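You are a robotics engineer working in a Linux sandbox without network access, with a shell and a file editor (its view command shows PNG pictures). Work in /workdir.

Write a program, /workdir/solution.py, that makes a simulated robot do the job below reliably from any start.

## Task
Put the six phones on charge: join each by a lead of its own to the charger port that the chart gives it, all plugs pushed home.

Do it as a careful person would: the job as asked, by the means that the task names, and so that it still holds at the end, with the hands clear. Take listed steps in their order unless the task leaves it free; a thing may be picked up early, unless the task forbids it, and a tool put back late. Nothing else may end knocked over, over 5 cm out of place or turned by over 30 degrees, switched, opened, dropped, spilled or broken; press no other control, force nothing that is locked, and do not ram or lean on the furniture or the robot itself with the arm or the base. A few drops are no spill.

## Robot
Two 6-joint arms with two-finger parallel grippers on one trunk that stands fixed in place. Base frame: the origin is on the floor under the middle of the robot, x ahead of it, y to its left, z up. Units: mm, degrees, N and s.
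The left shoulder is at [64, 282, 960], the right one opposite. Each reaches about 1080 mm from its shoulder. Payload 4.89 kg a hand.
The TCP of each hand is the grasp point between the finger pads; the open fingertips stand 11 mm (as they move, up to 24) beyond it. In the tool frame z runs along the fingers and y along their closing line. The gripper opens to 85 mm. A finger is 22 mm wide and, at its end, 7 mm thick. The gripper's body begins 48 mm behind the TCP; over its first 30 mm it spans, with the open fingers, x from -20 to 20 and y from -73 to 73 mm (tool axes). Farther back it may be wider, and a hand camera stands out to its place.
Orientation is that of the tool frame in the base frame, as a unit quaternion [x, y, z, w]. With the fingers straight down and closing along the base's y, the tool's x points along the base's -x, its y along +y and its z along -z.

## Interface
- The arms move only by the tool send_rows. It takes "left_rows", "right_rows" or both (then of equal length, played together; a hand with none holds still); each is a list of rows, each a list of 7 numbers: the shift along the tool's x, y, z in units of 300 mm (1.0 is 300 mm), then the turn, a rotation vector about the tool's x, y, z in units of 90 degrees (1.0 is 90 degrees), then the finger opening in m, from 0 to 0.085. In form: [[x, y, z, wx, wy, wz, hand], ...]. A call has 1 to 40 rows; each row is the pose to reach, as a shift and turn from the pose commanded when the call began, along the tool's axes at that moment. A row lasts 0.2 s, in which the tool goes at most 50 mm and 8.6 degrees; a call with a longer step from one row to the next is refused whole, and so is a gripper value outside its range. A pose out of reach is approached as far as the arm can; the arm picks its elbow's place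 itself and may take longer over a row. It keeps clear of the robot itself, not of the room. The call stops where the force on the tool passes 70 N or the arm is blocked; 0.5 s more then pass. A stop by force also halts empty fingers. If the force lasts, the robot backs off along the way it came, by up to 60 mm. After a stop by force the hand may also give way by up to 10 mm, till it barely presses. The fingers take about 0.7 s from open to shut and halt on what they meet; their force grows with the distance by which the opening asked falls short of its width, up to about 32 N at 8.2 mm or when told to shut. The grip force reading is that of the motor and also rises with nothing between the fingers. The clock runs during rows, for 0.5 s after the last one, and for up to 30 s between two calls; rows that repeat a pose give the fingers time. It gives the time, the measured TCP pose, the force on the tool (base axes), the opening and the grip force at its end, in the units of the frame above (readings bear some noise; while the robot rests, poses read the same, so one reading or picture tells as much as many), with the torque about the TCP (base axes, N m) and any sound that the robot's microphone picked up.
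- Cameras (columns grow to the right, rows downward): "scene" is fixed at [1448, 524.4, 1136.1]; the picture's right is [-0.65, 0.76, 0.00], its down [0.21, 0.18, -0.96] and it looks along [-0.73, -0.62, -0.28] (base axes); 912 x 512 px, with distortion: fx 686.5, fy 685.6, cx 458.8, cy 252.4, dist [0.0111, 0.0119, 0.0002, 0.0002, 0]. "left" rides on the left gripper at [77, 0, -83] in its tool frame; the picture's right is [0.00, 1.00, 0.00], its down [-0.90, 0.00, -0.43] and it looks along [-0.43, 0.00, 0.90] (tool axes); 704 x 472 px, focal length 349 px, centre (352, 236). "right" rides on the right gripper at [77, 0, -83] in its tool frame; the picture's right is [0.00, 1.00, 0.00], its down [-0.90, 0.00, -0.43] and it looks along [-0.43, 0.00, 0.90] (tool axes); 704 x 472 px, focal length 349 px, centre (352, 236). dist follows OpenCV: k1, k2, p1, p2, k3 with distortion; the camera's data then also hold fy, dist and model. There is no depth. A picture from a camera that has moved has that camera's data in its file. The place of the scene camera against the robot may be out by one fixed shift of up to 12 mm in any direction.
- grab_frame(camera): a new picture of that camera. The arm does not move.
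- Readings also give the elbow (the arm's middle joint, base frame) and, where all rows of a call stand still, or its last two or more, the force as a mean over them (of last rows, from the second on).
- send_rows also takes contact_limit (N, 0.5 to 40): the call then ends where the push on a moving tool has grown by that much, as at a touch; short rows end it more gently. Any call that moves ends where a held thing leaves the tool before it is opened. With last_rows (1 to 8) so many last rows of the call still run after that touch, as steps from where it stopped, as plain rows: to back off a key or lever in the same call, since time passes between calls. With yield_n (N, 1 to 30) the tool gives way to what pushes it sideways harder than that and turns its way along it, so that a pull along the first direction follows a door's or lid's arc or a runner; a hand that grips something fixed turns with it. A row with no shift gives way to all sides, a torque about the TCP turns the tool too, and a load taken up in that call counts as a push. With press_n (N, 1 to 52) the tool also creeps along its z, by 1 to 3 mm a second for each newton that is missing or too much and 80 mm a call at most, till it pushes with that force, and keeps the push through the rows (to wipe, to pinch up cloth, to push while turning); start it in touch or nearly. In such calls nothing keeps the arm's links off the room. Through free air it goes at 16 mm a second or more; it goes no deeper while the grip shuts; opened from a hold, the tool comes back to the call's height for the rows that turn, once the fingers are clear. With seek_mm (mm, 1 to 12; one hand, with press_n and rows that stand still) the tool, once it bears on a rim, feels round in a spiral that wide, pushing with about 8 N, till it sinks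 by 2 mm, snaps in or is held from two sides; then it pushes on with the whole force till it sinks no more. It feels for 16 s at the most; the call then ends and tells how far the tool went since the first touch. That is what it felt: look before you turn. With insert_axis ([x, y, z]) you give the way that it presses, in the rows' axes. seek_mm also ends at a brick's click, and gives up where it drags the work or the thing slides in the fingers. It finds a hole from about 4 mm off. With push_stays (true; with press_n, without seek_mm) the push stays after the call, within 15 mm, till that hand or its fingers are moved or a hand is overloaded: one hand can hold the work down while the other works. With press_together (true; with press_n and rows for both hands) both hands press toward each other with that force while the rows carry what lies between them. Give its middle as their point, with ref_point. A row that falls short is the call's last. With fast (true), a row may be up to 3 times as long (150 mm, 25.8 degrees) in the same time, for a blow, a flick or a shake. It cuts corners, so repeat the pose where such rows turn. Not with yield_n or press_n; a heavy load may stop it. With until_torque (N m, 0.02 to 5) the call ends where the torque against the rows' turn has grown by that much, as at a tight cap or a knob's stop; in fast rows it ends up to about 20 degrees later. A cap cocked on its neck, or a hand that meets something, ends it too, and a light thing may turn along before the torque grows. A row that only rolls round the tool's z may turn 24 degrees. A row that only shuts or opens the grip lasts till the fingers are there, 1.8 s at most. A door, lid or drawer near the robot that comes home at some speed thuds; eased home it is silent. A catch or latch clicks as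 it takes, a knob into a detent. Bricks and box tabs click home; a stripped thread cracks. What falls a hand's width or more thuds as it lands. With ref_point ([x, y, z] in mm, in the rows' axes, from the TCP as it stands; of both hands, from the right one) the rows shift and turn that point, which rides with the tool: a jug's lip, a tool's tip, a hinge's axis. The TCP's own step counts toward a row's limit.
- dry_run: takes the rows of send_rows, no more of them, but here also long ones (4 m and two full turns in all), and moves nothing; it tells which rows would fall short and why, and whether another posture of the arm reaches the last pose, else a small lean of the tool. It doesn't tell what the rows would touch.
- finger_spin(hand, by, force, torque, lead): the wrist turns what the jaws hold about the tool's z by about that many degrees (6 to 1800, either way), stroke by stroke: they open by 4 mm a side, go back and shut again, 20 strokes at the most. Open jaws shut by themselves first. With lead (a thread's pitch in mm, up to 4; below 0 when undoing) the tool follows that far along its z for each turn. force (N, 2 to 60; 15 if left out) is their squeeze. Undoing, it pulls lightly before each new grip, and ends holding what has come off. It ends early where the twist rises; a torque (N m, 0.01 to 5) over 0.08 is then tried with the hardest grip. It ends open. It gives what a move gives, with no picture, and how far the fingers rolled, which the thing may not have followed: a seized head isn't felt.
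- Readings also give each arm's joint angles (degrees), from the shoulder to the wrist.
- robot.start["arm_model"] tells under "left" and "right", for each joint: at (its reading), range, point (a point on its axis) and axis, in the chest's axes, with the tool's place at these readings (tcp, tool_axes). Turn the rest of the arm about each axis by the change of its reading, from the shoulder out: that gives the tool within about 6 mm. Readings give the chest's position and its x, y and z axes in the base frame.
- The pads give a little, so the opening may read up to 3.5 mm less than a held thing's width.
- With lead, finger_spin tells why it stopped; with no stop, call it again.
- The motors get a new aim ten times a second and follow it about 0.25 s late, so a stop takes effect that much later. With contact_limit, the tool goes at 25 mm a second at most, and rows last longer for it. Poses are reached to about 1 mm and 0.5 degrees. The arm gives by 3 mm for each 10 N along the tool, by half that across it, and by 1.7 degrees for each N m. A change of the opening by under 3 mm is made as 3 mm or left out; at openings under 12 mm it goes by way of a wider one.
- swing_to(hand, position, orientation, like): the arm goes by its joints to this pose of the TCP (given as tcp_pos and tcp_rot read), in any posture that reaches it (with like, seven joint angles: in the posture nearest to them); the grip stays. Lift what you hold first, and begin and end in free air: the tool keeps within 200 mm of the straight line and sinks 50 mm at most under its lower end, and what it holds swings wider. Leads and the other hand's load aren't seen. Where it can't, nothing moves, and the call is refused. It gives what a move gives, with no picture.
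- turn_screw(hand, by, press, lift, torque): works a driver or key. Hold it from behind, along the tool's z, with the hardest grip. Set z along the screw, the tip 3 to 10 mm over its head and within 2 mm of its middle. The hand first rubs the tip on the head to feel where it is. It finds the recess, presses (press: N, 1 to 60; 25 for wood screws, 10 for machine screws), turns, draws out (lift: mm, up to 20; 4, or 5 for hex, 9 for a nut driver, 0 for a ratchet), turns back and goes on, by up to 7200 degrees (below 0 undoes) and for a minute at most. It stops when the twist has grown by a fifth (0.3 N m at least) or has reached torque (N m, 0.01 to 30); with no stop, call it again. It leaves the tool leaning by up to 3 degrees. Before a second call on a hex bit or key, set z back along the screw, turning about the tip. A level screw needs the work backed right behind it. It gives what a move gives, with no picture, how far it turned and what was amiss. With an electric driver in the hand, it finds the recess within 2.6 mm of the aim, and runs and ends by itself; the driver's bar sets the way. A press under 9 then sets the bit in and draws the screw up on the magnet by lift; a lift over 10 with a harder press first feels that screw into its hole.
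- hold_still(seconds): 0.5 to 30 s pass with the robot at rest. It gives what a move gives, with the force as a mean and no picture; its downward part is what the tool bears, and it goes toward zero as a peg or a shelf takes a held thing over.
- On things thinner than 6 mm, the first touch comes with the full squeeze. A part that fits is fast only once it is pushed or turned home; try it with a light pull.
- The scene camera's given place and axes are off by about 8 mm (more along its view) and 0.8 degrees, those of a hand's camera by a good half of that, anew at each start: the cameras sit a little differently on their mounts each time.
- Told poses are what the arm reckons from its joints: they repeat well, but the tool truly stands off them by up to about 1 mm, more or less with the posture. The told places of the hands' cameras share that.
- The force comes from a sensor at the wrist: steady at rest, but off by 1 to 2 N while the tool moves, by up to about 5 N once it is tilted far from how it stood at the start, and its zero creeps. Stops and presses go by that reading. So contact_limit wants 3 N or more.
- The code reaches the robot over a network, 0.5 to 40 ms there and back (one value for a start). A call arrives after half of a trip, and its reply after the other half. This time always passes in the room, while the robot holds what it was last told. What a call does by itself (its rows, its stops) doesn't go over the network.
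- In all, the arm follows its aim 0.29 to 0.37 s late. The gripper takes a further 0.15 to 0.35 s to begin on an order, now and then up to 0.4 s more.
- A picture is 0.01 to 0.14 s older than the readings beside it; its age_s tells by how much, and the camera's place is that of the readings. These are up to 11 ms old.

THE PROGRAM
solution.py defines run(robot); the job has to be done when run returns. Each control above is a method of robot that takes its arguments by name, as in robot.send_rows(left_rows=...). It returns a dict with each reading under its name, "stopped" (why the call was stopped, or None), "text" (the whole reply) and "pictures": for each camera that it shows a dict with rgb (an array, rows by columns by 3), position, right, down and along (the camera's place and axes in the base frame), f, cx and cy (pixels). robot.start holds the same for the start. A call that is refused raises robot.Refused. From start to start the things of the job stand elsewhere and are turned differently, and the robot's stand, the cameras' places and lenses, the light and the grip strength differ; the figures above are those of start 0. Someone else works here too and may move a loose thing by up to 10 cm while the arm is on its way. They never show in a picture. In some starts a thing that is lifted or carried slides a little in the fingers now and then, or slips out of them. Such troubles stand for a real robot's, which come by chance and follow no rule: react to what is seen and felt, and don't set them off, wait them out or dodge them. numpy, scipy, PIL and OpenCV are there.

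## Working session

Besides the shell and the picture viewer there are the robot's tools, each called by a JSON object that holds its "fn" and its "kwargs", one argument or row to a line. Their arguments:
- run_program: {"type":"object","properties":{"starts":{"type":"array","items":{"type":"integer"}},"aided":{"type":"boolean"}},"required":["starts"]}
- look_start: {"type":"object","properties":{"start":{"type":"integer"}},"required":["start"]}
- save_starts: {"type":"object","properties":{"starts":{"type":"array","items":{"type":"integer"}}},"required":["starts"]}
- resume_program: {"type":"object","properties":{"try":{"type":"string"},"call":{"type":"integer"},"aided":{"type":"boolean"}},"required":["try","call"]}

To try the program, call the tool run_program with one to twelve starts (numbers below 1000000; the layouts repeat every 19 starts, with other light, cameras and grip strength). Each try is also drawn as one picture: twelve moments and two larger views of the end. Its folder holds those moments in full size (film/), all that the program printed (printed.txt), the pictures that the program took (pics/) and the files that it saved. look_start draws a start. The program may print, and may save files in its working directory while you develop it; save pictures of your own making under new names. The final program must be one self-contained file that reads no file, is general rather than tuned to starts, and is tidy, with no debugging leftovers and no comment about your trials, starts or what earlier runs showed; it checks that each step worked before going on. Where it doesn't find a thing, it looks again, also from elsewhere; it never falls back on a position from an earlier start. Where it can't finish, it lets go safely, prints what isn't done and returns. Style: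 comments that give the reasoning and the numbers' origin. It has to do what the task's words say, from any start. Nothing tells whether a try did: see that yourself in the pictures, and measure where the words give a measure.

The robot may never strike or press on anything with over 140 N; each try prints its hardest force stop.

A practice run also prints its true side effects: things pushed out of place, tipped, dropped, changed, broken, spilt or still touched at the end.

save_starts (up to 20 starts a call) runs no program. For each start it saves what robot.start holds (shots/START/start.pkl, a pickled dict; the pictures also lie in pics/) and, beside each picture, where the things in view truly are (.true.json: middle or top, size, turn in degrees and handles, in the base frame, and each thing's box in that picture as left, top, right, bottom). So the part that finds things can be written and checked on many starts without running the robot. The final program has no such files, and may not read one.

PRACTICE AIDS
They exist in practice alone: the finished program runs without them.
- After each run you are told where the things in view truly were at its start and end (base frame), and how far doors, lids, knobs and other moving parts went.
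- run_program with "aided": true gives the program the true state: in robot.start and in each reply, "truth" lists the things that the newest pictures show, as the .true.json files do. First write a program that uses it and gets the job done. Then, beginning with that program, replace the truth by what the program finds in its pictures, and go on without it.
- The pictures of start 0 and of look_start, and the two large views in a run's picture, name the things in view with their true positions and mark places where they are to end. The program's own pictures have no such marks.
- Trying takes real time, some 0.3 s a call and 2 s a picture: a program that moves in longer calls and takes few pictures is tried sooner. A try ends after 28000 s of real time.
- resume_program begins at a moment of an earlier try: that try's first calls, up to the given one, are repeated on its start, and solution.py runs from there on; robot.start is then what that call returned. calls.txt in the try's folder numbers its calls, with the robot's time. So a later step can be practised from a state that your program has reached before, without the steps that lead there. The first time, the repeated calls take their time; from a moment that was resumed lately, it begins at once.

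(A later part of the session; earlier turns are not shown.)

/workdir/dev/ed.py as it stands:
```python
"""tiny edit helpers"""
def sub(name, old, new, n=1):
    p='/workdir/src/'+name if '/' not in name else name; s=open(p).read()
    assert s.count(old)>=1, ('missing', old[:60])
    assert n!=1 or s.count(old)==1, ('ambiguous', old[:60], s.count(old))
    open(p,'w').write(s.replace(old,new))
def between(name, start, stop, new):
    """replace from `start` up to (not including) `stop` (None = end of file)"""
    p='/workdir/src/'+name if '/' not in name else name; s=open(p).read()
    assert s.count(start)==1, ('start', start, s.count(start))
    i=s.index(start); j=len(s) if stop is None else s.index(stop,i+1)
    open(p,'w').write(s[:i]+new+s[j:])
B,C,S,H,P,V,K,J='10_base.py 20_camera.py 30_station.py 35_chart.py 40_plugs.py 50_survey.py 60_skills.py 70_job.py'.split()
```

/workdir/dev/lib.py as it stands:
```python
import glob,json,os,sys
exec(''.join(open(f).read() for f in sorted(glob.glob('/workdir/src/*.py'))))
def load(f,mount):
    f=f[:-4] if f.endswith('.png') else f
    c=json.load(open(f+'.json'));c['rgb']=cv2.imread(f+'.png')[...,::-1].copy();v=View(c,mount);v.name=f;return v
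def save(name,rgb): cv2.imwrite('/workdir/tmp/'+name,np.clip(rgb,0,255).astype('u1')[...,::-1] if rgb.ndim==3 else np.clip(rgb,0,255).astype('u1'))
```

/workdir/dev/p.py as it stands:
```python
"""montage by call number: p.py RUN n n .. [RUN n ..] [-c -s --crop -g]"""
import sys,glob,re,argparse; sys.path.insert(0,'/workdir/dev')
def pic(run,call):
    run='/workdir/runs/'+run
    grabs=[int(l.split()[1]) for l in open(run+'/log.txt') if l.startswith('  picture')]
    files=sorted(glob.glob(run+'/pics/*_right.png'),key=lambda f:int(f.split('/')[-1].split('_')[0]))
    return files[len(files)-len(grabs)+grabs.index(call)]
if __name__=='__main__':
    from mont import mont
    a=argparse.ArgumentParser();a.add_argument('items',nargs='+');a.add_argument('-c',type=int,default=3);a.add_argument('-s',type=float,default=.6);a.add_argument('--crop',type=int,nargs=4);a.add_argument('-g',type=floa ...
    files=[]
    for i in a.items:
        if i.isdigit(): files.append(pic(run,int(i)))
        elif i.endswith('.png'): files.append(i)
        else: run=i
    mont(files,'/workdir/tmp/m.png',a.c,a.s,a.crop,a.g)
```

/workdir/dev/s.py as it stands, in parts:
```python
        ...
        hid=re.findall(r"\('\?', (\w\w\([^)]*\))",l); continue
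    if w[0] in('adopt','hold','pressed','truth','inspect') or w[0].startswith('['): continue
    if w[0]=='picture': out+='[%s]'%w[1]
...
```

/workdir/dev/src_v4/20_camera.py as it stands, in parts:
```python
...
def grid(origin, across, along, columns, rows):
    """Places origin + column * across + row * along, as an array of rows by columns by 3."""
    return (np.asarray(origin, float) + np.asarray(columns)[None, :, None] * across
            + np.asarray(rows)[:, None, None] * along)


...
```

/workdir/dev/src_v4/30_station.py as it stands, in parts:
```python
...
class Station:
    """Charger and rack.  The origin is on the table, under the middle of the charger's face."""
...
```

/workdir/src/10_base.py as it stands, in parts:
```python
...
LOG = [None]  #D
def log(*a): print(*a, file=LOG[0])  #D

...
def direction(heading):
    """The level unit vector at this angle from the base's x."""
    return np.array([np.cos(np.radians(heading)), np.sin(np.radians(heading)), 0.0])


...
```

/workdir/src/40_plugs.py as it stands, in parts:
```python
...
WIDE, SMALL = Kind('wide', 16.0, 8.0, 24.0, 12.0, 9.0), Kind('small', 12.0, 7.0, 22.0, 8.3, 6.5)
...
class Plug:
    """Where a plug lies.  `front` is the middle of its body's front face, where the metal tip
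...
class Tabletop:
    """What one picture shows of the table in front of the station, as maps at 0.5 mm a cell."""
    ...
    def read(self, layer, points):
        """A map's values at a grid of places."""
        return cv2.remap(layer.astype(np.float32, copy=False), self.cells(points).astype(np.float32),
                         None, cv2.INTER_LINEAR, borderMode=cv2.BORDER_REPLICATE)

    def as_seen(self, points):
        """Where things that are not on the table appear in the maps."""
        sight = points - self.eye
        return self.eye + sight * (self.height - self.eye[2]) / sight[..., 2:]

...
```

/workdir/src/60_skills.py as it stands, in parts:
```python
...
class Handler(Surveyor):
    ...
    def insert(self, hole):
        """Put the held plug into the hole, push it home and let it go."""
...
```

{"fn": "run_program", "kwargs": {
  "starts": [0,10,3,6],
  "aided": true
}}

```text
start 0: the program ran to its end; ended at 679 s after 358 calls; force stops 0; side effects: none; picture: runs/032_start0/film.png
truly, at the start (base frame, mm): white charging lead middle [959.0, 71.0, 743.0]; wide white plug middle [1016.0, -26.0, 744.0], turned -160.0 degrees; small white plug middle [985.0, -38.0, 743.0], turned -156.0 degrees; black charging lead middle [918.0, 75.0, 743.0]; wide black plug middle [933.0, -40.0, 744.0], turned -174.0 degrees; small black plug middle [888.0, -30.0, 743.0], turned 176.0 degrees; white charging lead middle [819.0, 74.0, 743.0]; wide white plug middle [851.0, -33.0, 744.0], turned -174.0 degrees; small white plug middle [817.0, -38.0, 743.0], turned -178.0 degrees; black charging lead middle [786.0, 133.0, 743.0]; wide black plug middle [790.0, 19.0, 745.0], turned 170.0 degrees; small black plug middle [754.0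, 27.0, 743.0], turned 171.0 degrees; white charging lead middle [724.0, 67.0, 742.0]; wide white plug middle [737.0, -45.0, 744.0], turned 177.0 degrees; small white plug middle [699.0, -43.0, 743.0], turned 177.0 degrees; black charging lead middle [669.0, 177.0, 741.0]
truly, at the end (base frame, mm): white charging lead middle [902.0, 4.0, 764.0]; wide white plug middle [915.0, -71.0, 766.0], turned 180.0 degrees; small white plug middle [912.0, -118.0, 809.0], turned 177.0 degrees; black charging lead middle [909.0, -23.0, 770.0]; wide black plug middle [819.0, -70.0, 766.0], turned 180.0 degrees; small black plug middle [990.0, -118.0, 809.0], turned -180.0 degrees; white charging lead middle [790.0, 5.0, 764.0]; wide white plug middle [867.0, -70.0, 765.0], turned 180.0 degrees; small white plug middle [755.0, -118.0, 809.0], turned -180.0 degrees; black charging lead middle [781.0, 104.0, 743.0]; wide black plug middle [743.0, -9.0, 746.0], turned 175.0 degrees; small black plug middle [740.0, 22.0, 743.0], turned 176.0 degrees; white charging lead middle [721.0, 67.0, 742.0]; wide white plug middle [736.0, -45.0, 744.0], turned -173.0 degrees; small white plug middle [699.0, -43.0, 743.0], turned 177.0 degrees; black charging lead middle [669.0, 177.0, 741.0]
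ABORT
Not done: ['port 4', 'port 5', 'port 6', 'phone 1 in the rack', 'phone 2 in the rack', 'phone 4 in the rack'] troubles 9 []

start 10: the program ran to its end; ended at 860 s after 473 calls; force stops 0; side effects: none; picture: runs/032_start10/film.png
truly, at the start (base frame, mm): white charging lead middle [993.0, 88.0, 742.0]; wide white plug middle [1015.0, -23.0, 744.0], turned -178.0 degrees; small white plug middle [977.0, -24.0, 743.0], turned -178.0 degrees; black charging lead middle [880.0, 69.0, 742.0]; wide black plug middle [927.0, -34.0, 744.0], turned -165.0 degrees; small black plug middle [890.0, -43.0, 743.0], turned -165.0 degrees; white charging lead middle [818.0, 110.0, 742.0]; wide white plug middle [845.0, 0.0, 744.0], turned -176.0 degrees; small white plug middle [807.0, -2.0, 743.0], turned -176.0 degrees; black charging lead middle [741.0, 76.0, 743.0]; wide black plug middle [775.0, -32.0, 744.0], turned -172.0 degrees; small black plug middle [737.0, -36.0, 743.0], turned -174.0 degrees; white charging lead middle [701.0, 139.0, 742.0]; wide white plug middle [706.0, 30.0, 744.0], turned 170.0 degrees; small white plug middle [673.0, 27.0, 743.0], turned 172.0 degrees; black charging lead middle [596.0, 26.0, 742.0]
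truly, at the end (base frame, mm): white charging lead middle [896.0, -13.0, 755.0]; wide white plug middle [915.0, -70.0, 765.0], turned 180.0 degrees; small white plug middle [912.0, -118.0, 808.0], turned 178.0 degrees; black charging lead middle [918.0, -15.0, 770.0]; wide black plug middle [819.0, -71.0, 766.0], turned 180.0 degrees; small black plug middle [990.0, -118.0, 809.0], turned -180.0 degrees; white charging lead middle [799.0, -6.0, 764.0]; wide white plug middle [867.0, -70.0, 766.0], turned -179.0 degrees; small white plug middle [757.0, -118.0, 809.0], turned 179.0 degrees; black charging lead middle [799.0, 2.0, 765.0]; wide black plug middle [771.0, -71.0, 766.0], turned 180.0 degrees; small black plug middle [833.0, -118.0, 809.0], turned -180.0 degrees; white charging lead middle [730.0, -28.0, 767.0]; wide white plug middle [675.0, -71.0, 766.0], turned -180.0 degrees; small white plug middle [677.0, -118.0, 808.0], turned -180.0 degrees; black charging lead middle [640.0, 6.0, 767.0]
Not done: [] troubles 1 []

start 3: the program ran to its end; ended at 1126 s after 605 calls; force stops 0; side effects: none; picture: runs/032_start3/film.png
truly, at the start (base frame, mm): white charging lead middle [967.0, 76.0, 743.0]; wide white plug middle [1035.0, -13.0, 744.0], turned -155.0 degrees; small white plug middle [1001.0, -32.0, 743.0], turned -153.0 degrees; black charging lead middle [953.0, 125.0, 743.0]; wide black plug middle [927.0, 4.0, 744.0], turned 158.0 degrees; small black plug middle [891.0, 45.0, 743.0], turned 167.0 degrees; white charging lead middle [830.0, 113.0, 742.0]; wide white plug middle [845.0, 1.0, 744.0], turned 178.0 degrees; small white plug middle [807.0, 3.0, 743.0], turned 178.0 degrees; black charging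 lead middle [737.0, 84.0, 742.0]; wide black plug middle [773.0, -23.0, 744.0], turned -171.0 degrees; small black plug middle [736.0, -28.0, 743.0], turned -171.0 degrees; white charging lead middle [669.0, 100.0, 742.0]; wide white plug middle [700.0, -8.0, 744.0], turned -174.0 degrees; small white plug middle [662.0, -12.0, 743.0], turned -174.0 degrees; black charging lead middle [570.0, 140.0, 741.0]
truly, at the end (base frame, mm): white charging lead middle [920.0, 6.0, 764.0]; wide white plug middle [915.0, -71.0, 766.0], turned 180.0 degrees; small white plug middle [912.0, -118.0, 809.0], turned -180.0 degrees; black charging lead middle [914.0, -16.0, 772.0]; wide black plug middle [819.0, -71.0, 766.0], turned 180.0 degrees; small black plug middle [990.0, -118.0, 809.0], turned -180.0 degrees; white charging lead middle [795.0, -10.0, 764.0]; wide white plug middle [866.0, -70.0, 766.0], turned -178.0 degrees; small white plug middle [757.0, -118.0, 809.0], turned 179.0 degrees; black charging lead middle [837.0, -6.0, 766.0]; wide black plug middle [771.0, -71.0, 766.0], turned 180.0 degrees; small black plug middle [833.0, -118.0, 809.0], turned 180.0 degrees; white charging lead middle [677.0, -15.0, 802.0]; wide white plug middle [675.0, -71.0, 766.0], turned 180.0 degrees; small white plug middle [677.0, -118.0, 809.0], turned -180.0 degrees; black charging lead middle [659.0, -18.0, 743.0]
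ABORT
Not done: ['port 5', 'phone 1 in the rack'] troubles 9 []

start 6: the program ran to its end; ended at 748 s after 398 calls; force stops 0; side effects: none; picture: runs/032_start6/film.png
truly, at the start (base frame, mm): white charging lead middle [935.0, 124.0, 741.0]; wide white plug middle [956.0, 13.0, 744.0], turned -179.0 degrees; small white plug middle [918.0, 13.0, 743.0], turned -179.0 degrees; black charging lead middle [939.0, 30.0, 743.0]; wide black plug middle [946.0, -81.0, 744.0], turned 176.0 degrees; small black plug middle [908.0, -78.0, 743.0], turned 176.0 degrees; white charging lead middle [827.0, 74.0, 742.0]; wide white plug middle [836.0, -39.0, 744.0], turned 175.0 degrees; small white plug middle [798.0, -35.0, 743.0], turned 175.0 degrees; black charging lead middle [752.0, 21.0, 742.0]; wide black plug middle [782.0, -88.0, 744.0], turned -175.0 degrees; small black plug middle [744.0, -91.0, 743.0], turned -175.0 degrees; white charging lead middle [667.0, 73.0, 742.0]; wide white plug middle [713.0, -33.0, 744.0], turned -164.0 degrees; small white plug middle [674.0, -36.0, 743.0], turned -169.0 degrees; black charging lead middle [603.0, 123.0, 742.0]
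truly, at the end (base frame, mm): white charging lead middle [871.0, -62.0, 761.0]; wide white plug middle [915.0, -121.0, 766.0], turned 180.0 degrees; small white plug middle [911.0, -168.0, 809.0], turned 180.0 degrees; black charging lead middle [917.0, -69.0, 767.0]; wide black plug middle [819.0, -121.0, 766.0], turned 180.0 degrees; small black plug middle [989.0, -168.0, 809.0], turned -180.0 degrees; white charging lead middle [796.0, -58.0, 763.0]; wide white plug middle [867.0, -121.0, 766.0], turned -180.0 degrees; small white plug middle [757.0, -168.0, 809.0], turned 180.0 degrees; black charging lead middle [832.0, -53.0, 768.0]; wide black plug middle [771.0, -121.0, 766.0], turned 180.0 degrees; small black plug middle [834.0, -168.0, 809.0], turned -180.0 degrees; white charging lead middle [676.0, -44.0, 765.0]; wide white plug middle [677.0, -119.0, 765.0], turned 169.0 degrees; small white plug middle [678.0, -168.0, 809.0], turned -180.0 degrees; black charging lead middle [642.0, -44.0, 768.0]
Not done: [] troubles 2 []
```

```bash
cd /workdir
sed -i "s/if w\[0\] in('adopt','hold','pressed','truth','inspect')/if w[0] in('adopt','hold','pressed','truth','inspect','single','overlay')/" dev/s.py; python dev/s.py 032_start0 | cut -c1-420
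```

```text
S21[23] ww(851,-29,97 q0.70)>port2[25][27] q0.72 take0,0,0 e16 ins[36] [-0.5 0. -0.2] 90.0 92 t9.5 OK [ 0.1 -0.6 -0. ]
S40[42][44][46] sw(816,-38,99 q0.69)>phone3[48][50] q0.73 other 0.67 take0,0,0 e-16 ins[59] [ 0.3 0.2 -0.1] 90.0 90 t7.6 OK [-0.5 -0.8 -0.1]
S63[65][67][69] sb(888,-28,87 q0.68)>phone6[71][73] q0.65 other 0.56 take0,0,0 e-16 ins[82] [-0.3 0.3 -0.4] 90.0 90 t7.6 OK [ 0.2 -1.3 -0.4]
S86[88][90][92] wb(936,-40,91 q0.63)>port3[94][96] q0.69 take-5,15,2 e-22 ins side-13[105] [-0.7 1.2 0.7] 90.0 90 t6.5 t1.6 t5.6 r10.4 OK(-3, 0) [-0.2 -1.6 -0.2]
S116[118][120][122] shift ww(1010,-23,143>(960,-41,105 shift sw(988,-44,142>(920,-41,105[124][126] q0.77 sl0,0,24 e0
S131[133][135][137] shift ww(1009,-23,143>(940,4,105[139][141] q0.75 sl0,-15,30 e-22
S147[149][151][153] sw(959,-39,139 q0.67)>phone5[155][157] q0.73 shift sw(958,-38,138>(925,-41,105 sl0,0,18 e0
S162[164][166][168] sw(928,-46,113 q0.67)>phone5[170][172] q0.73 other 0.66 take-10,10,4 e-16[180] before level [-0.1 -0.3 -0.5] 91.0 95 level 115 10 5 1.6 ins[185] [ 0.1 -0. 0.2] 90.0 90 t6.9 OK [ 0.1 -0.4 0.1]
S189[191][193][195] ww(981,-28,126 q0.67)>port1[197][199] q0.75 shift ww(980,-28,125>(930,-36,105 sl0,0,24 e0
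S204[206][208][210] ww(929,-39,109 q0.64)>port1[212][214] q0.70 take-5,15,4 e-22[222] before level [ 0.1 -3. -0.6] 91.0 95 level 85 15 10 1.7 ins[227] [ 0.3 -3. 0. ] 90.0 91 t6.9 OK [ 0.3 2.1 -0.1]
S231[233][235][237] HEARD: pop'] ins[245] [-0.7 0.8 -1. ] 90.0 90 t7.4 OK [ 0.3 -0.9 0.5]
S249[251][253][255] wb(762,-9,88 q0.58)>port4[257][259] q0.63 z745.6 t8.0 take0,0,0 e22 TROUBLE something lies beside the wide plug
S265[267][269][271] ?wb(762,-8,92 q0.63 z745.6 t8.0)>port4[273][275] q0.26 z776.6 t-29.3 lying wb(748,-8,84 q0.32) other 0.31 TROUBLE the wide plug is not where it was seen
S276[278][280][282] ?wb(762,-8,92 q0.63 z745.6 t8.0)>port4[284][286] q0.39 lying wb(738,26,80 q0.43) other 0.38 TROUBLE the wide plug is not where it was seen
S288[290][292][294] ?sb(754,29,82 q0.63)>phone4[296][298] q0.27 z748.3 t26.3 lying sb(749,30,78 q0.27) other 0.27 TROUBLE the small plug is not where it was seen
S300[302][304][306] ?wb(762,-8,92 q0.63 z745.6 t8.0)>port4[308][310] q0.26 z780.6 t-32.0 lying wb(748,-7,83 q0.32) other 0.31 TROUBLE the wide plug is not where it was seen
S311[313][315][317] ?sb(754,29,82 q0.63)>phone4[319][321] q0.46 lying sb(762,63,47 q0.47) other 0.40 TROUBLE the small plug is not where it was seen
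S323[325][327][329] ?wb(762,-8,92 q0.63 z745.6 t8.0)>port4[331][333] q0.40 lying wb(766,66,49 q0.42) other 0.46 TROUBLE the wide plug is not where it was seen
S335[337][339][341] ?sb(754,29,82 q0.63)>phone4[343][345] q0.39 lying sb(737,36,79 q0.36) other 0.40 TROUBLE the small plug is not where it was seen
S347[349][351][353] ?wb(762,-8,92 q0.63 z745.6 t8.0)>port4[355][357] q0.26 z780.9 t-32.3 lying wb(748,-8,83 q0.32) other 0.32 TROUBLE the wide plug is not where it was seen[358]
```

```bash
cd /workdir; grep inspect runs/032_start10/log.txt runs/032_start6/log.txt | awk '{print $3,$4,$5,$6}' | tr '\n' ';'; python dev/s.py 032_start6 280 | cut -c1-420; python dev/s.py 032_start3 380 | cut -c1-420
```

```text
port 2 w 0.00;phone 3 w 0.00;port 4 b 0.22;phone 4 b 0.11;port 3 b 0.00;phone 6 b 0.05;port 6 w 0.00;phone 2 w 0.00;port 1 w 0.00;phone 5 w 0.00;port 5 b 0.18;phone 1 b 0.10;port 6 w 0.09;phone 2 w 0.00;port 2 w 0.00;phone 3 w 0.00;port 3 b 0.22;phone 6 b 0.07;port 4 b 0.18;phone 4 b 0.17;port 5 b 0.20;phone 1 b 0.11;port 1 w 0.00;phone 5 w 0.00;
S293[295] ww(713,-29,105 q0.76)>port6[297][299] q0.72 take0,0,0 e22 ins[308] [-0.4 -0.1 -0.3] 90.0 90 t9.9 OK [-0.8 -0.8 -0.6]
S312[314][316][318] sw(665,-73,109 q0.68)>phone2[320][322] q0.70 take0,0,0 e-16 TROUBLE something lies beside the small plug
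S328[330] sw(658,-86,72 q0.68)>phone2[332][334] q0.73 take20,0,0 e-16 ins[343] [-0.6 -3. -0.8] 90.0 90 t4.3 OK [-1.4 2.4 -0.2]
S347[349] wb(637,30,88 q0.64)>port5[351][353] q0.58 lying wb(637,29,90 q0.61) take0,0,0 e-22[362] level -70 0 0 1.0 ins[367] t8.6 OK [-1. 0.4 0.2]
S371[373] sb(593,-3,27 q0.72)>phone1[375][377] q0.73 take10,0,0 e16 ins[386] t6.9 OK [-0.6 0.3 -0.3][392][394][396][398]

S385[387][389][391] ?wb(668,32,113 q0.69)>port5[393][395] q-0.08 z756.9 t-13.7 lying ww(659,33,120 q0.03) other 0.30 TROUBLE the wide plug is not where it was seen
S397[399][401][403] ?wb(668,32,113 q0.69)>port5[405][407] q0.54 lying wb(640,21,109 q0.56) shift wb(639,22,108>(595,-42,105 sl0,-30,0 e-28
S413[415][417][419] ?wb(595,-42,105 q0.54)>port5[421][423] q0.56 lying wb(617,-11,99 q0.61) take0,0,0 e22 TROUBLE something lies beside the wide plug
S429[431][433][435] ?sb(637,35,133 q0.64)>phone1[437][439] q0.54 lying sb(596,-5,109 q0.57) other 0.46 shift sb(596,-4,109>(580,-2,105 sl0,0,0 e-28
S444[446][448][450] ?sb(580,-2,105 q0.54)>phone1[452][454] q0.51 lying sb(590,-4,103 q0.54) other 0.43 take0,0,0 e-22[463] level -90 0 0 1.3 ins[468] t5.5 OK [ 0.7 1.6 -0.1]
S472[474][476][478] ?wb(616,-11,97 q0.57)>port5[480][482] q0.57 lying wb(614,-95,74 q0.58) take10,-15,2 HEARD: pop'] e-28 TROUBLE the fingers closed to 0.0 mm on the wide plug[493][495][497]
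S497[499][501][503] e16 TROUBLE a small plug has left its hole
S510[512][514][516] e28
S525[527][529][531] e0
S540[542][544][546] e0
S555[557][559][561] e-22
S570[572][574][576] ?sb(599,-12,90 q1.00)>phone1[578][580] q-0.19 z804.9 t19.5 lying sw(586,-26,90 q0.00) other 0.00 TROUBLE the small plug is not where it was seen
S582[584][586][588] ?sb(599,-12,90 q1.00)>phone1[590][592] q-0.19 z787.8 t21.1 lying sw(586,-26,90 q0.00) other 0.00 TROUBLE the small plug is not where it was seen
S594[596][598][600] ?wb(613,-96,72 q0.57)>port5[602][604] q0.42 z748.8 t28.6 lying wb(618,-112,76 q0.31) other 0.38 TROUBLE the wide plug is not where it was seen[605]
```

```bash
cd /workdir; python dev/p.py 032_start0 251 259 267 275 -c 2 -s 1 --crop 100 0 660 400; cp tmp/m.png tmp/m1.png; python dev/s.py 032_start3 290 384 | cut -c1-330; python dev/p.py 032_start3 387 407 423 482 -c 2 -s 1 --crop 60 0 660 400
```

```text
S295[297] sw(661,-9,95 q0.69)>phone2[299][301] q0.70 other 0.67 take0,0,0 e16 ins[310] [-0.6 0.1 1.2] 90.0 91 t7.2 OK [-0.3 0.1 -0.1]
S314[316][318][320] ww(701,-7,110 q0.64)>port6[322][324] q0.71 take0,0,0 e-22 ins side-25[333] [-0.1 0.4 0.8] 90.0 90 t9.4 OK [ 0.1 -0.3 -0.2]
S337[339][341][343] wb(653,32,123 q0.58)>port5[345][347] q0.63 shift wb(652,32,123>(665,43,105 sl0,0,0 e28
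S352[354][356][358] wb(659,43,116 q0.59)>port5[360][362] q0.62 lying wb(659,42,117 q0.59) shift wb(658,44,117>(670,33,105 sl0,0,0 e28
S367[369][371][373] wb(669,32,114 q0.67)>port5[375][377] q0.69 take0,0,0 e28 TROUBLE the fingers closed to 0.0 mm on the wide plug
```

View /workdir/tmp/m1.png

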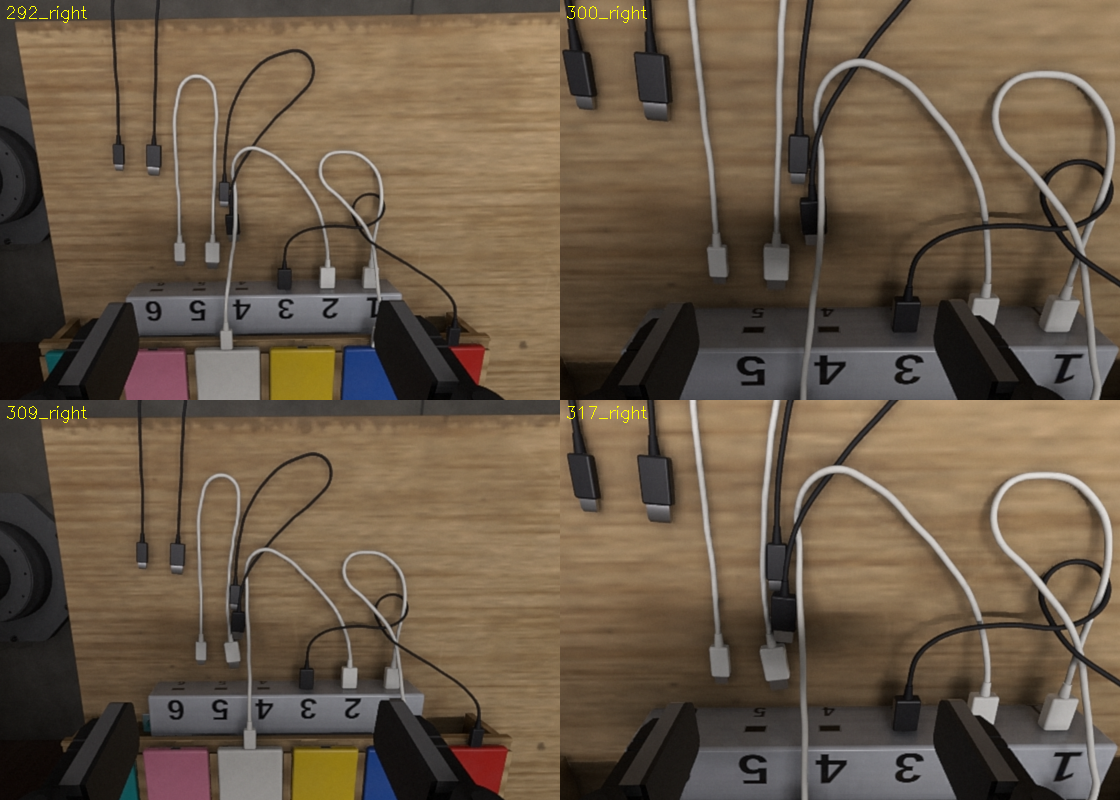

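View /workdir/tmp/m.png

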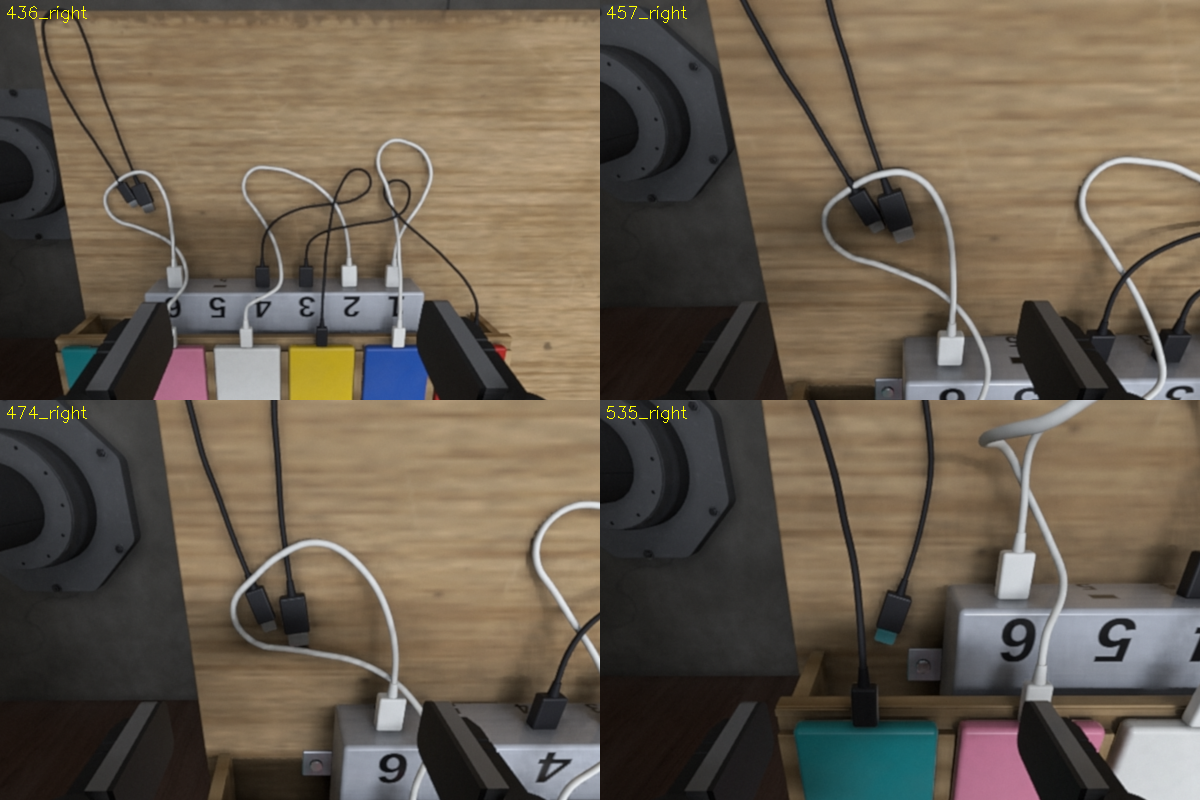

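```bash
cd /workdir; python dev/p.py 032_start6 314 330 349 373 396 398 -c 3 -s 1 --crop 130 100 560 400; awk '/-- state 312/,/-- state 347/' runs/032_start6/log.txt | grep "^    r" | cut -c1-110 | sed -n '6,24p'
```

```text
    r 7 aim [647.9 -75.3 809.1] at [648.5 -75.7 808.8] F [0.4 0.  0.4] gap 0.0 t 618.3  
    r 13 aim [663.1 -70.2 774.1] at [662.4 -70.5 773.9] F [0.6 0.  0.4] gap 0.0 t 621.5  
    r 1 aim [662.9 -70.3 774. ] at [663.4 -70.3 773.9] F [ 0.4 -0.1  0.5] gap 19.9 t 622.9  
    r 5 aim [663.1 -70.2 765.6] at [663.5 -70.4 771.6] F [0.1 0.2 1.8] gap 19.9 t 624.3 stopped in row 5 (righ
    r 1 aim [663.5 -70.4 771.6] at [662.4 -70.6 771.6] F [-0.1 -0.5  0.8] gap 28.9 t 625.6  
    r 5 aim [662.3 -70.6 857.2] at [662.2 -70.6 857.2] F [0.  0.1 0. ] gap 28.9 t 627.2  
    r 9 aim [ 806.2  -32.6 1030.4] at [ 807.1  -32.3 1029.8] F [0.5 0.3 0.6] gap 84.6 t 629.6  
    r 9 aim [532.8 -86.3 856.4] at [532.3 -85.1 857.4] F [ 0.7 -0.1  0.4] gap 84.6 t 635.4  
    r 4 aim [657.8 -86.4 856.4] at [658.1 -87.2 855.5] F [0.1 0.  0.9] gap 84.6 t 637.0  
    r 5 aim [642.9 -79.3 809.1] at [643.2 -79.2 809.2] F [0.2 0.6 0.2] gap 0.0 t 639.8  
    r 14 aim [658.2 -83.9 774.1] at [657.7 -83.6 774.1] F [ 0.  -0.3  0.9] gap 0.0 t 643.2  
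    r 1 aim [658.  -83.8 774.1] at [656.5 -83.8 773.4] F [-2.8 -1.  -0.1] gap 29.2 t 644.6  
    r 4 aim [658.2 -83.9 765.6] at [659.3 -82.9 767. ] F [-2.7  0.5  1.6] gap 29.6 t 646.1  
    r 1 aim [659.3 -82.9 767. ] at [660.  -84.  766.5] F [0.5 0.5 2.1] gap 12.1 t 647.9  
    r 5 aim [659.7 -84.  857.2] at [660.  -83.8 856.9] F [ 0.5  0.2 -0.1] gap 12.1 t 652.1  
    r 4 aim [ 678.2 -148.2  852.1] at [ 678.7 -148.5  852. ] F [ 0.4 -0.4  0.7] gap 12.1 t 653.6  
    r 7 aim [ 678.2 -151.2  832.1] at [ 678.5 -150.9  831.4] F [ 0.5 -0.1  0.1] gap 12.1 t 655.6  
    r 10 aim [ 678.3 -151.1  831.9] at [ 677.7 -160.1  832.4] F [ 3.1 23.2  0.1] gap 12.1 t 658.2  ['heard: sn
    r 4 aim [ 677.7 -160.1  832.4] at [ 677.9 -159.3  831.9] F [ 1.3 -2.7  0.4] gap 12.1 t 659.6  
```

View /workdir/tmp/m.png

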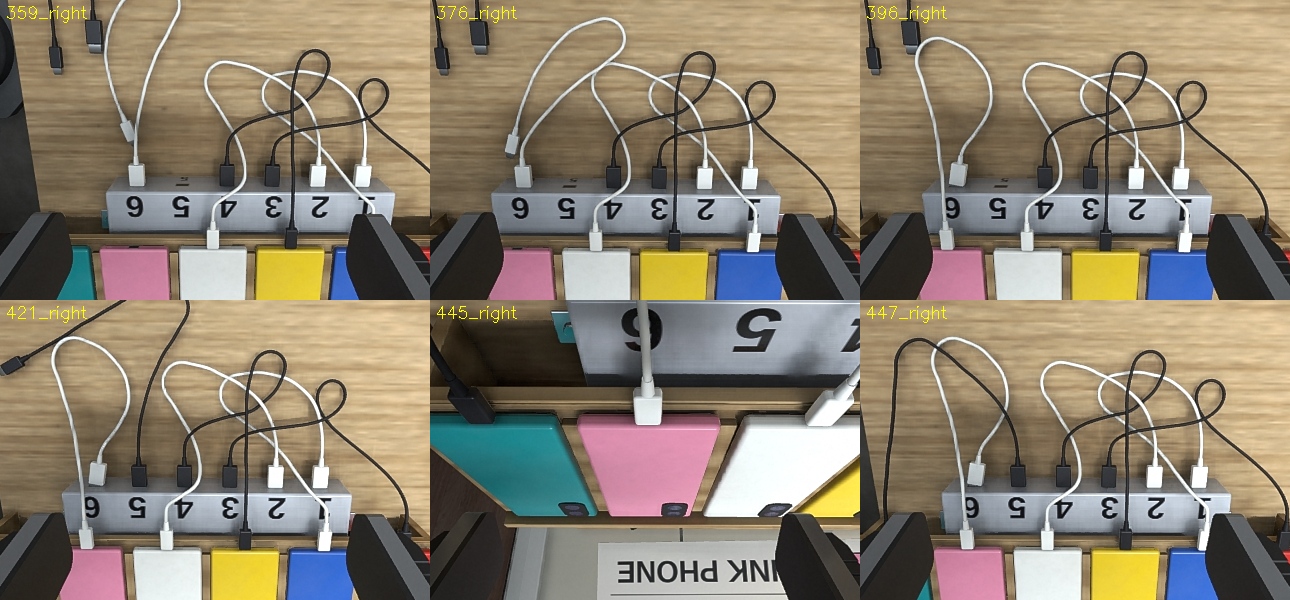

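```bash
cd /workdir
ls runs/032_start0/pics | head -8; cat dev/p.py; python - <<'E'
import json;print(json.load(open('/workdir/runs/032_start0/pics/300_right.json')))
E
du -sh runs; df -h /workdir | tail -1
```

```text
000_left.json
000_left.png
000_right.json
000_right.png
000_scene.json
000_scene.png
005_right.json
005_right.png
"""montage by call number: p.py RUN n n .. [RUN n ..] [-c -s --crop -g]"""
import sys,glob,re,argparse; sys.path.insert(0,'/workdir/dev')
def pic(run,call):
    run='/workdir/runs/'+run
    grabs=[int(l.split()[1]) for l in open(run+'/log.txt') if l.startswith('  picture')]
    files=sorted(glob.glob(run+'/pics/*_right.png'),key=lambda f:int(f.split('/')[-1].split('_')[0]))
    return files[len(files)-len(grabs)+grabs.index(call)]
if __name__=='__main__':
    from mont import mont
    a=argparse.ArgumentParser();a.add_argument('items',nargs='+');a.add_argument('-c',type=int,default=3);a.add_argument('-s',type=float,default=.6);a.add_argument('--crop',type=int,nargs=4);a.add_argument('-g',type=float,default=1);a=a.parse_args()
    files=[]
    for i in a.items:
        if i.isdigit(): files.append(pic(run,int(i)))
        elif i.endswith('.png'): files.append(i)
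        else: run=i
    mont(files,'/workdir/tmp/m.png',a.c,a.s,a.crop,a.g)
{'position': [761.5, 67.9, 939.2], 'right': [1.0, 0.0022, -0.0002], 'down': [0.002, -0.903, 0.4296], 'along': [0.0007, -0.4296, -0.9031], 'f': 348.8, 'cx': 352.0, 'cy': 236.0, 'age_s': 0.041}
1.5G	runs
/dev/vda        252G  2.9G   79G   4% /
```

```bash
cd /workdir; cat > dev/off.py <<'E'
"""offline access to a run's pictures"""
exec(open('/workdir/dev/lib.py').read())
import re; sys.path.insert(0,'/workdir/dev'); from p import pic
LOG[0]=open('/dev/null','w')
def state(run,n=None):
    fs=sorted(glob.glob('/workdir/runs/%s/state_*.pkl'%run),key=lambda f:int(re.findall(r'state_(\d+)',f)[0]))
    return pickle.load(open(fs[0] if n is None else '/workdir/runs/%s/state_%03d.pkl'%(run,n),'rb'))
def top_of(run,call):
    D=state(run); st=Station(*D['station'][:2]); st.cast=D['station'][2]
    return Tabletop(load(pic(run,call),D['mount']),st)
def closes(run):
    """(pics, found plug, truth offset or None)"""
    L=open('/workdir/runs/%s/log.txt'%run).read().splitlines(); pics=[]; out=[]
    for i,l in enumerate(L):
        if l.startswith('  picture'): pics.append(int(l.split()[1]))
        m=re.match(r'close (\w)(\w)\(([-\d]+),([-\d]+),([-\d]+) q([-\d.]+)',l)
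        if m: out.append((pics[-2:],m.groups(),[x for x in L[i+1:i+4] if 'truth' in x]))
    return out
E
cat > tmp/t.py <<'E'
exec(open('/workdir/dev/off.py').read())
for run in sorted(glob.glob('runs/02[78]_*')+glob.glob('runs/032_*'))[:12]:
    run=run[5:]; res={'b':[],'w':[]}
    for pics,g,tr in closes(run)[:40:2]:
        if float(g[5])<.66: continue
        kind=WIDE if g[0]=='w' else SMALL
        for c in pics:
            top=top_of(run,c); p=Plug(kind,np.zeros(3),float(g[4]),g[1]=='w',0); p.front=np.array([float(g[2]),float(g[3]),top.height])-kind.length/2*p.axis
            pl=grid(p.front,direction(p.heading-90),p.axis,np.arange(-kind.width/2-2,kind.width/2+2,.5),np.arange(1,kind.length,.5))
            sh,co=top.read(top.shade,top.as_seen(pl)),top.read(top.cover,top.as_seen(pl))
            res[g[1]].append(np.percentile(sh[co>.7],[5,25,50,75,95]))
    print(run,*['%s %s lo %s hi %s'%(k,(np.median(v,0)*100).round(),(np.min(v,0)[1:3]*100).round(),(np.max(v,0)[2:4]*100).round()) for k,v in res.items() if v])
E
python tmp/t.py
```

```text
027_start0 b [-135.  -96.  -83.  -69.  -60.] lo [-107.  -93.] hi [-72. -62.] w [ 9. 53. 60. 69. 77.] lo [46. 54.] hi [79. 85.]
027_start10 b [-129.  -95.  -82.  -68.  -60.] lo [-101.  -89.] hi [-75. -64.] w [-0. 50. 54. 59. 62.] lo [-10.  49.] hi [62. 67.]
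027_start2 b [-143. -104.  -80.  -70.  -54.] lo [-114.  -93.] hi [-76. -57.] w [-3. 53. 59. 64. 71.] lo [39. 43.] hi [79. 95.]
027_start5 b [-157. -118.  -89.  -80.  -68.] lo [-130. -111.] hi [-65. -52.] w [-2. 40. 47. 56. 59.] lo [-59.  36.] hi [57. 69.]
028_start0 b [-133.  -88.  -78.  -72.  -62.] lo [-98. -85.] hi [-72. -66.] w [ 9. 61. 70. 74. 80.] lo [56. 64.] hi [75. 79.]
028_start1 b [-135.  -87.  -73.  -66.  -54.] lo [-106.  -91.] hi [-66. -57.] w [ 1. 53. 58. 67. 74.] lo [42. 46.] hi [70. 82.]
028_start10 b [-125.  -93.  -83.  -68.  -57.] lo [-102.  -90.] hi [-75. -63.] w [22. 57. 62. 67. 69.] lo [46. 53.] hi [75. 79.]
028_start4 b [-152. -110.  -89.  -83.  -56.] lo [-126. -105.] hi [-66. -63.] w [ 7. 55. 63. 71. 78.] lo [-37.  52.] hi [83. 90.]
032_start0 w [ 5. 51. 59. 67. 72.] lo [46. 51.] hi [74. 82.]
032_start10 b [-128.  -85.  -75.  -66.  -53.] lo [-100.  -88.] hi [-52.  13.] w [17. 54. 57. 64. 69.] lo [47. 50.] hi [67. 87.]
032_start3 b [-137.  -89.  -74.  -66.  -55.] lo [-97. -82.] hi [-69. -61.] w [-5. 54. 63. 70. 74.] lo [47. 55.] hi [72. 83.]
032_start6 b [-140.  -97.  -86.  -71.  -59.] lo [-116.  -88.] hi [-80. -29.] w [ 3. 49. 53. 59. 64.] lo [42. 45.] hi [74. 80.]
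```

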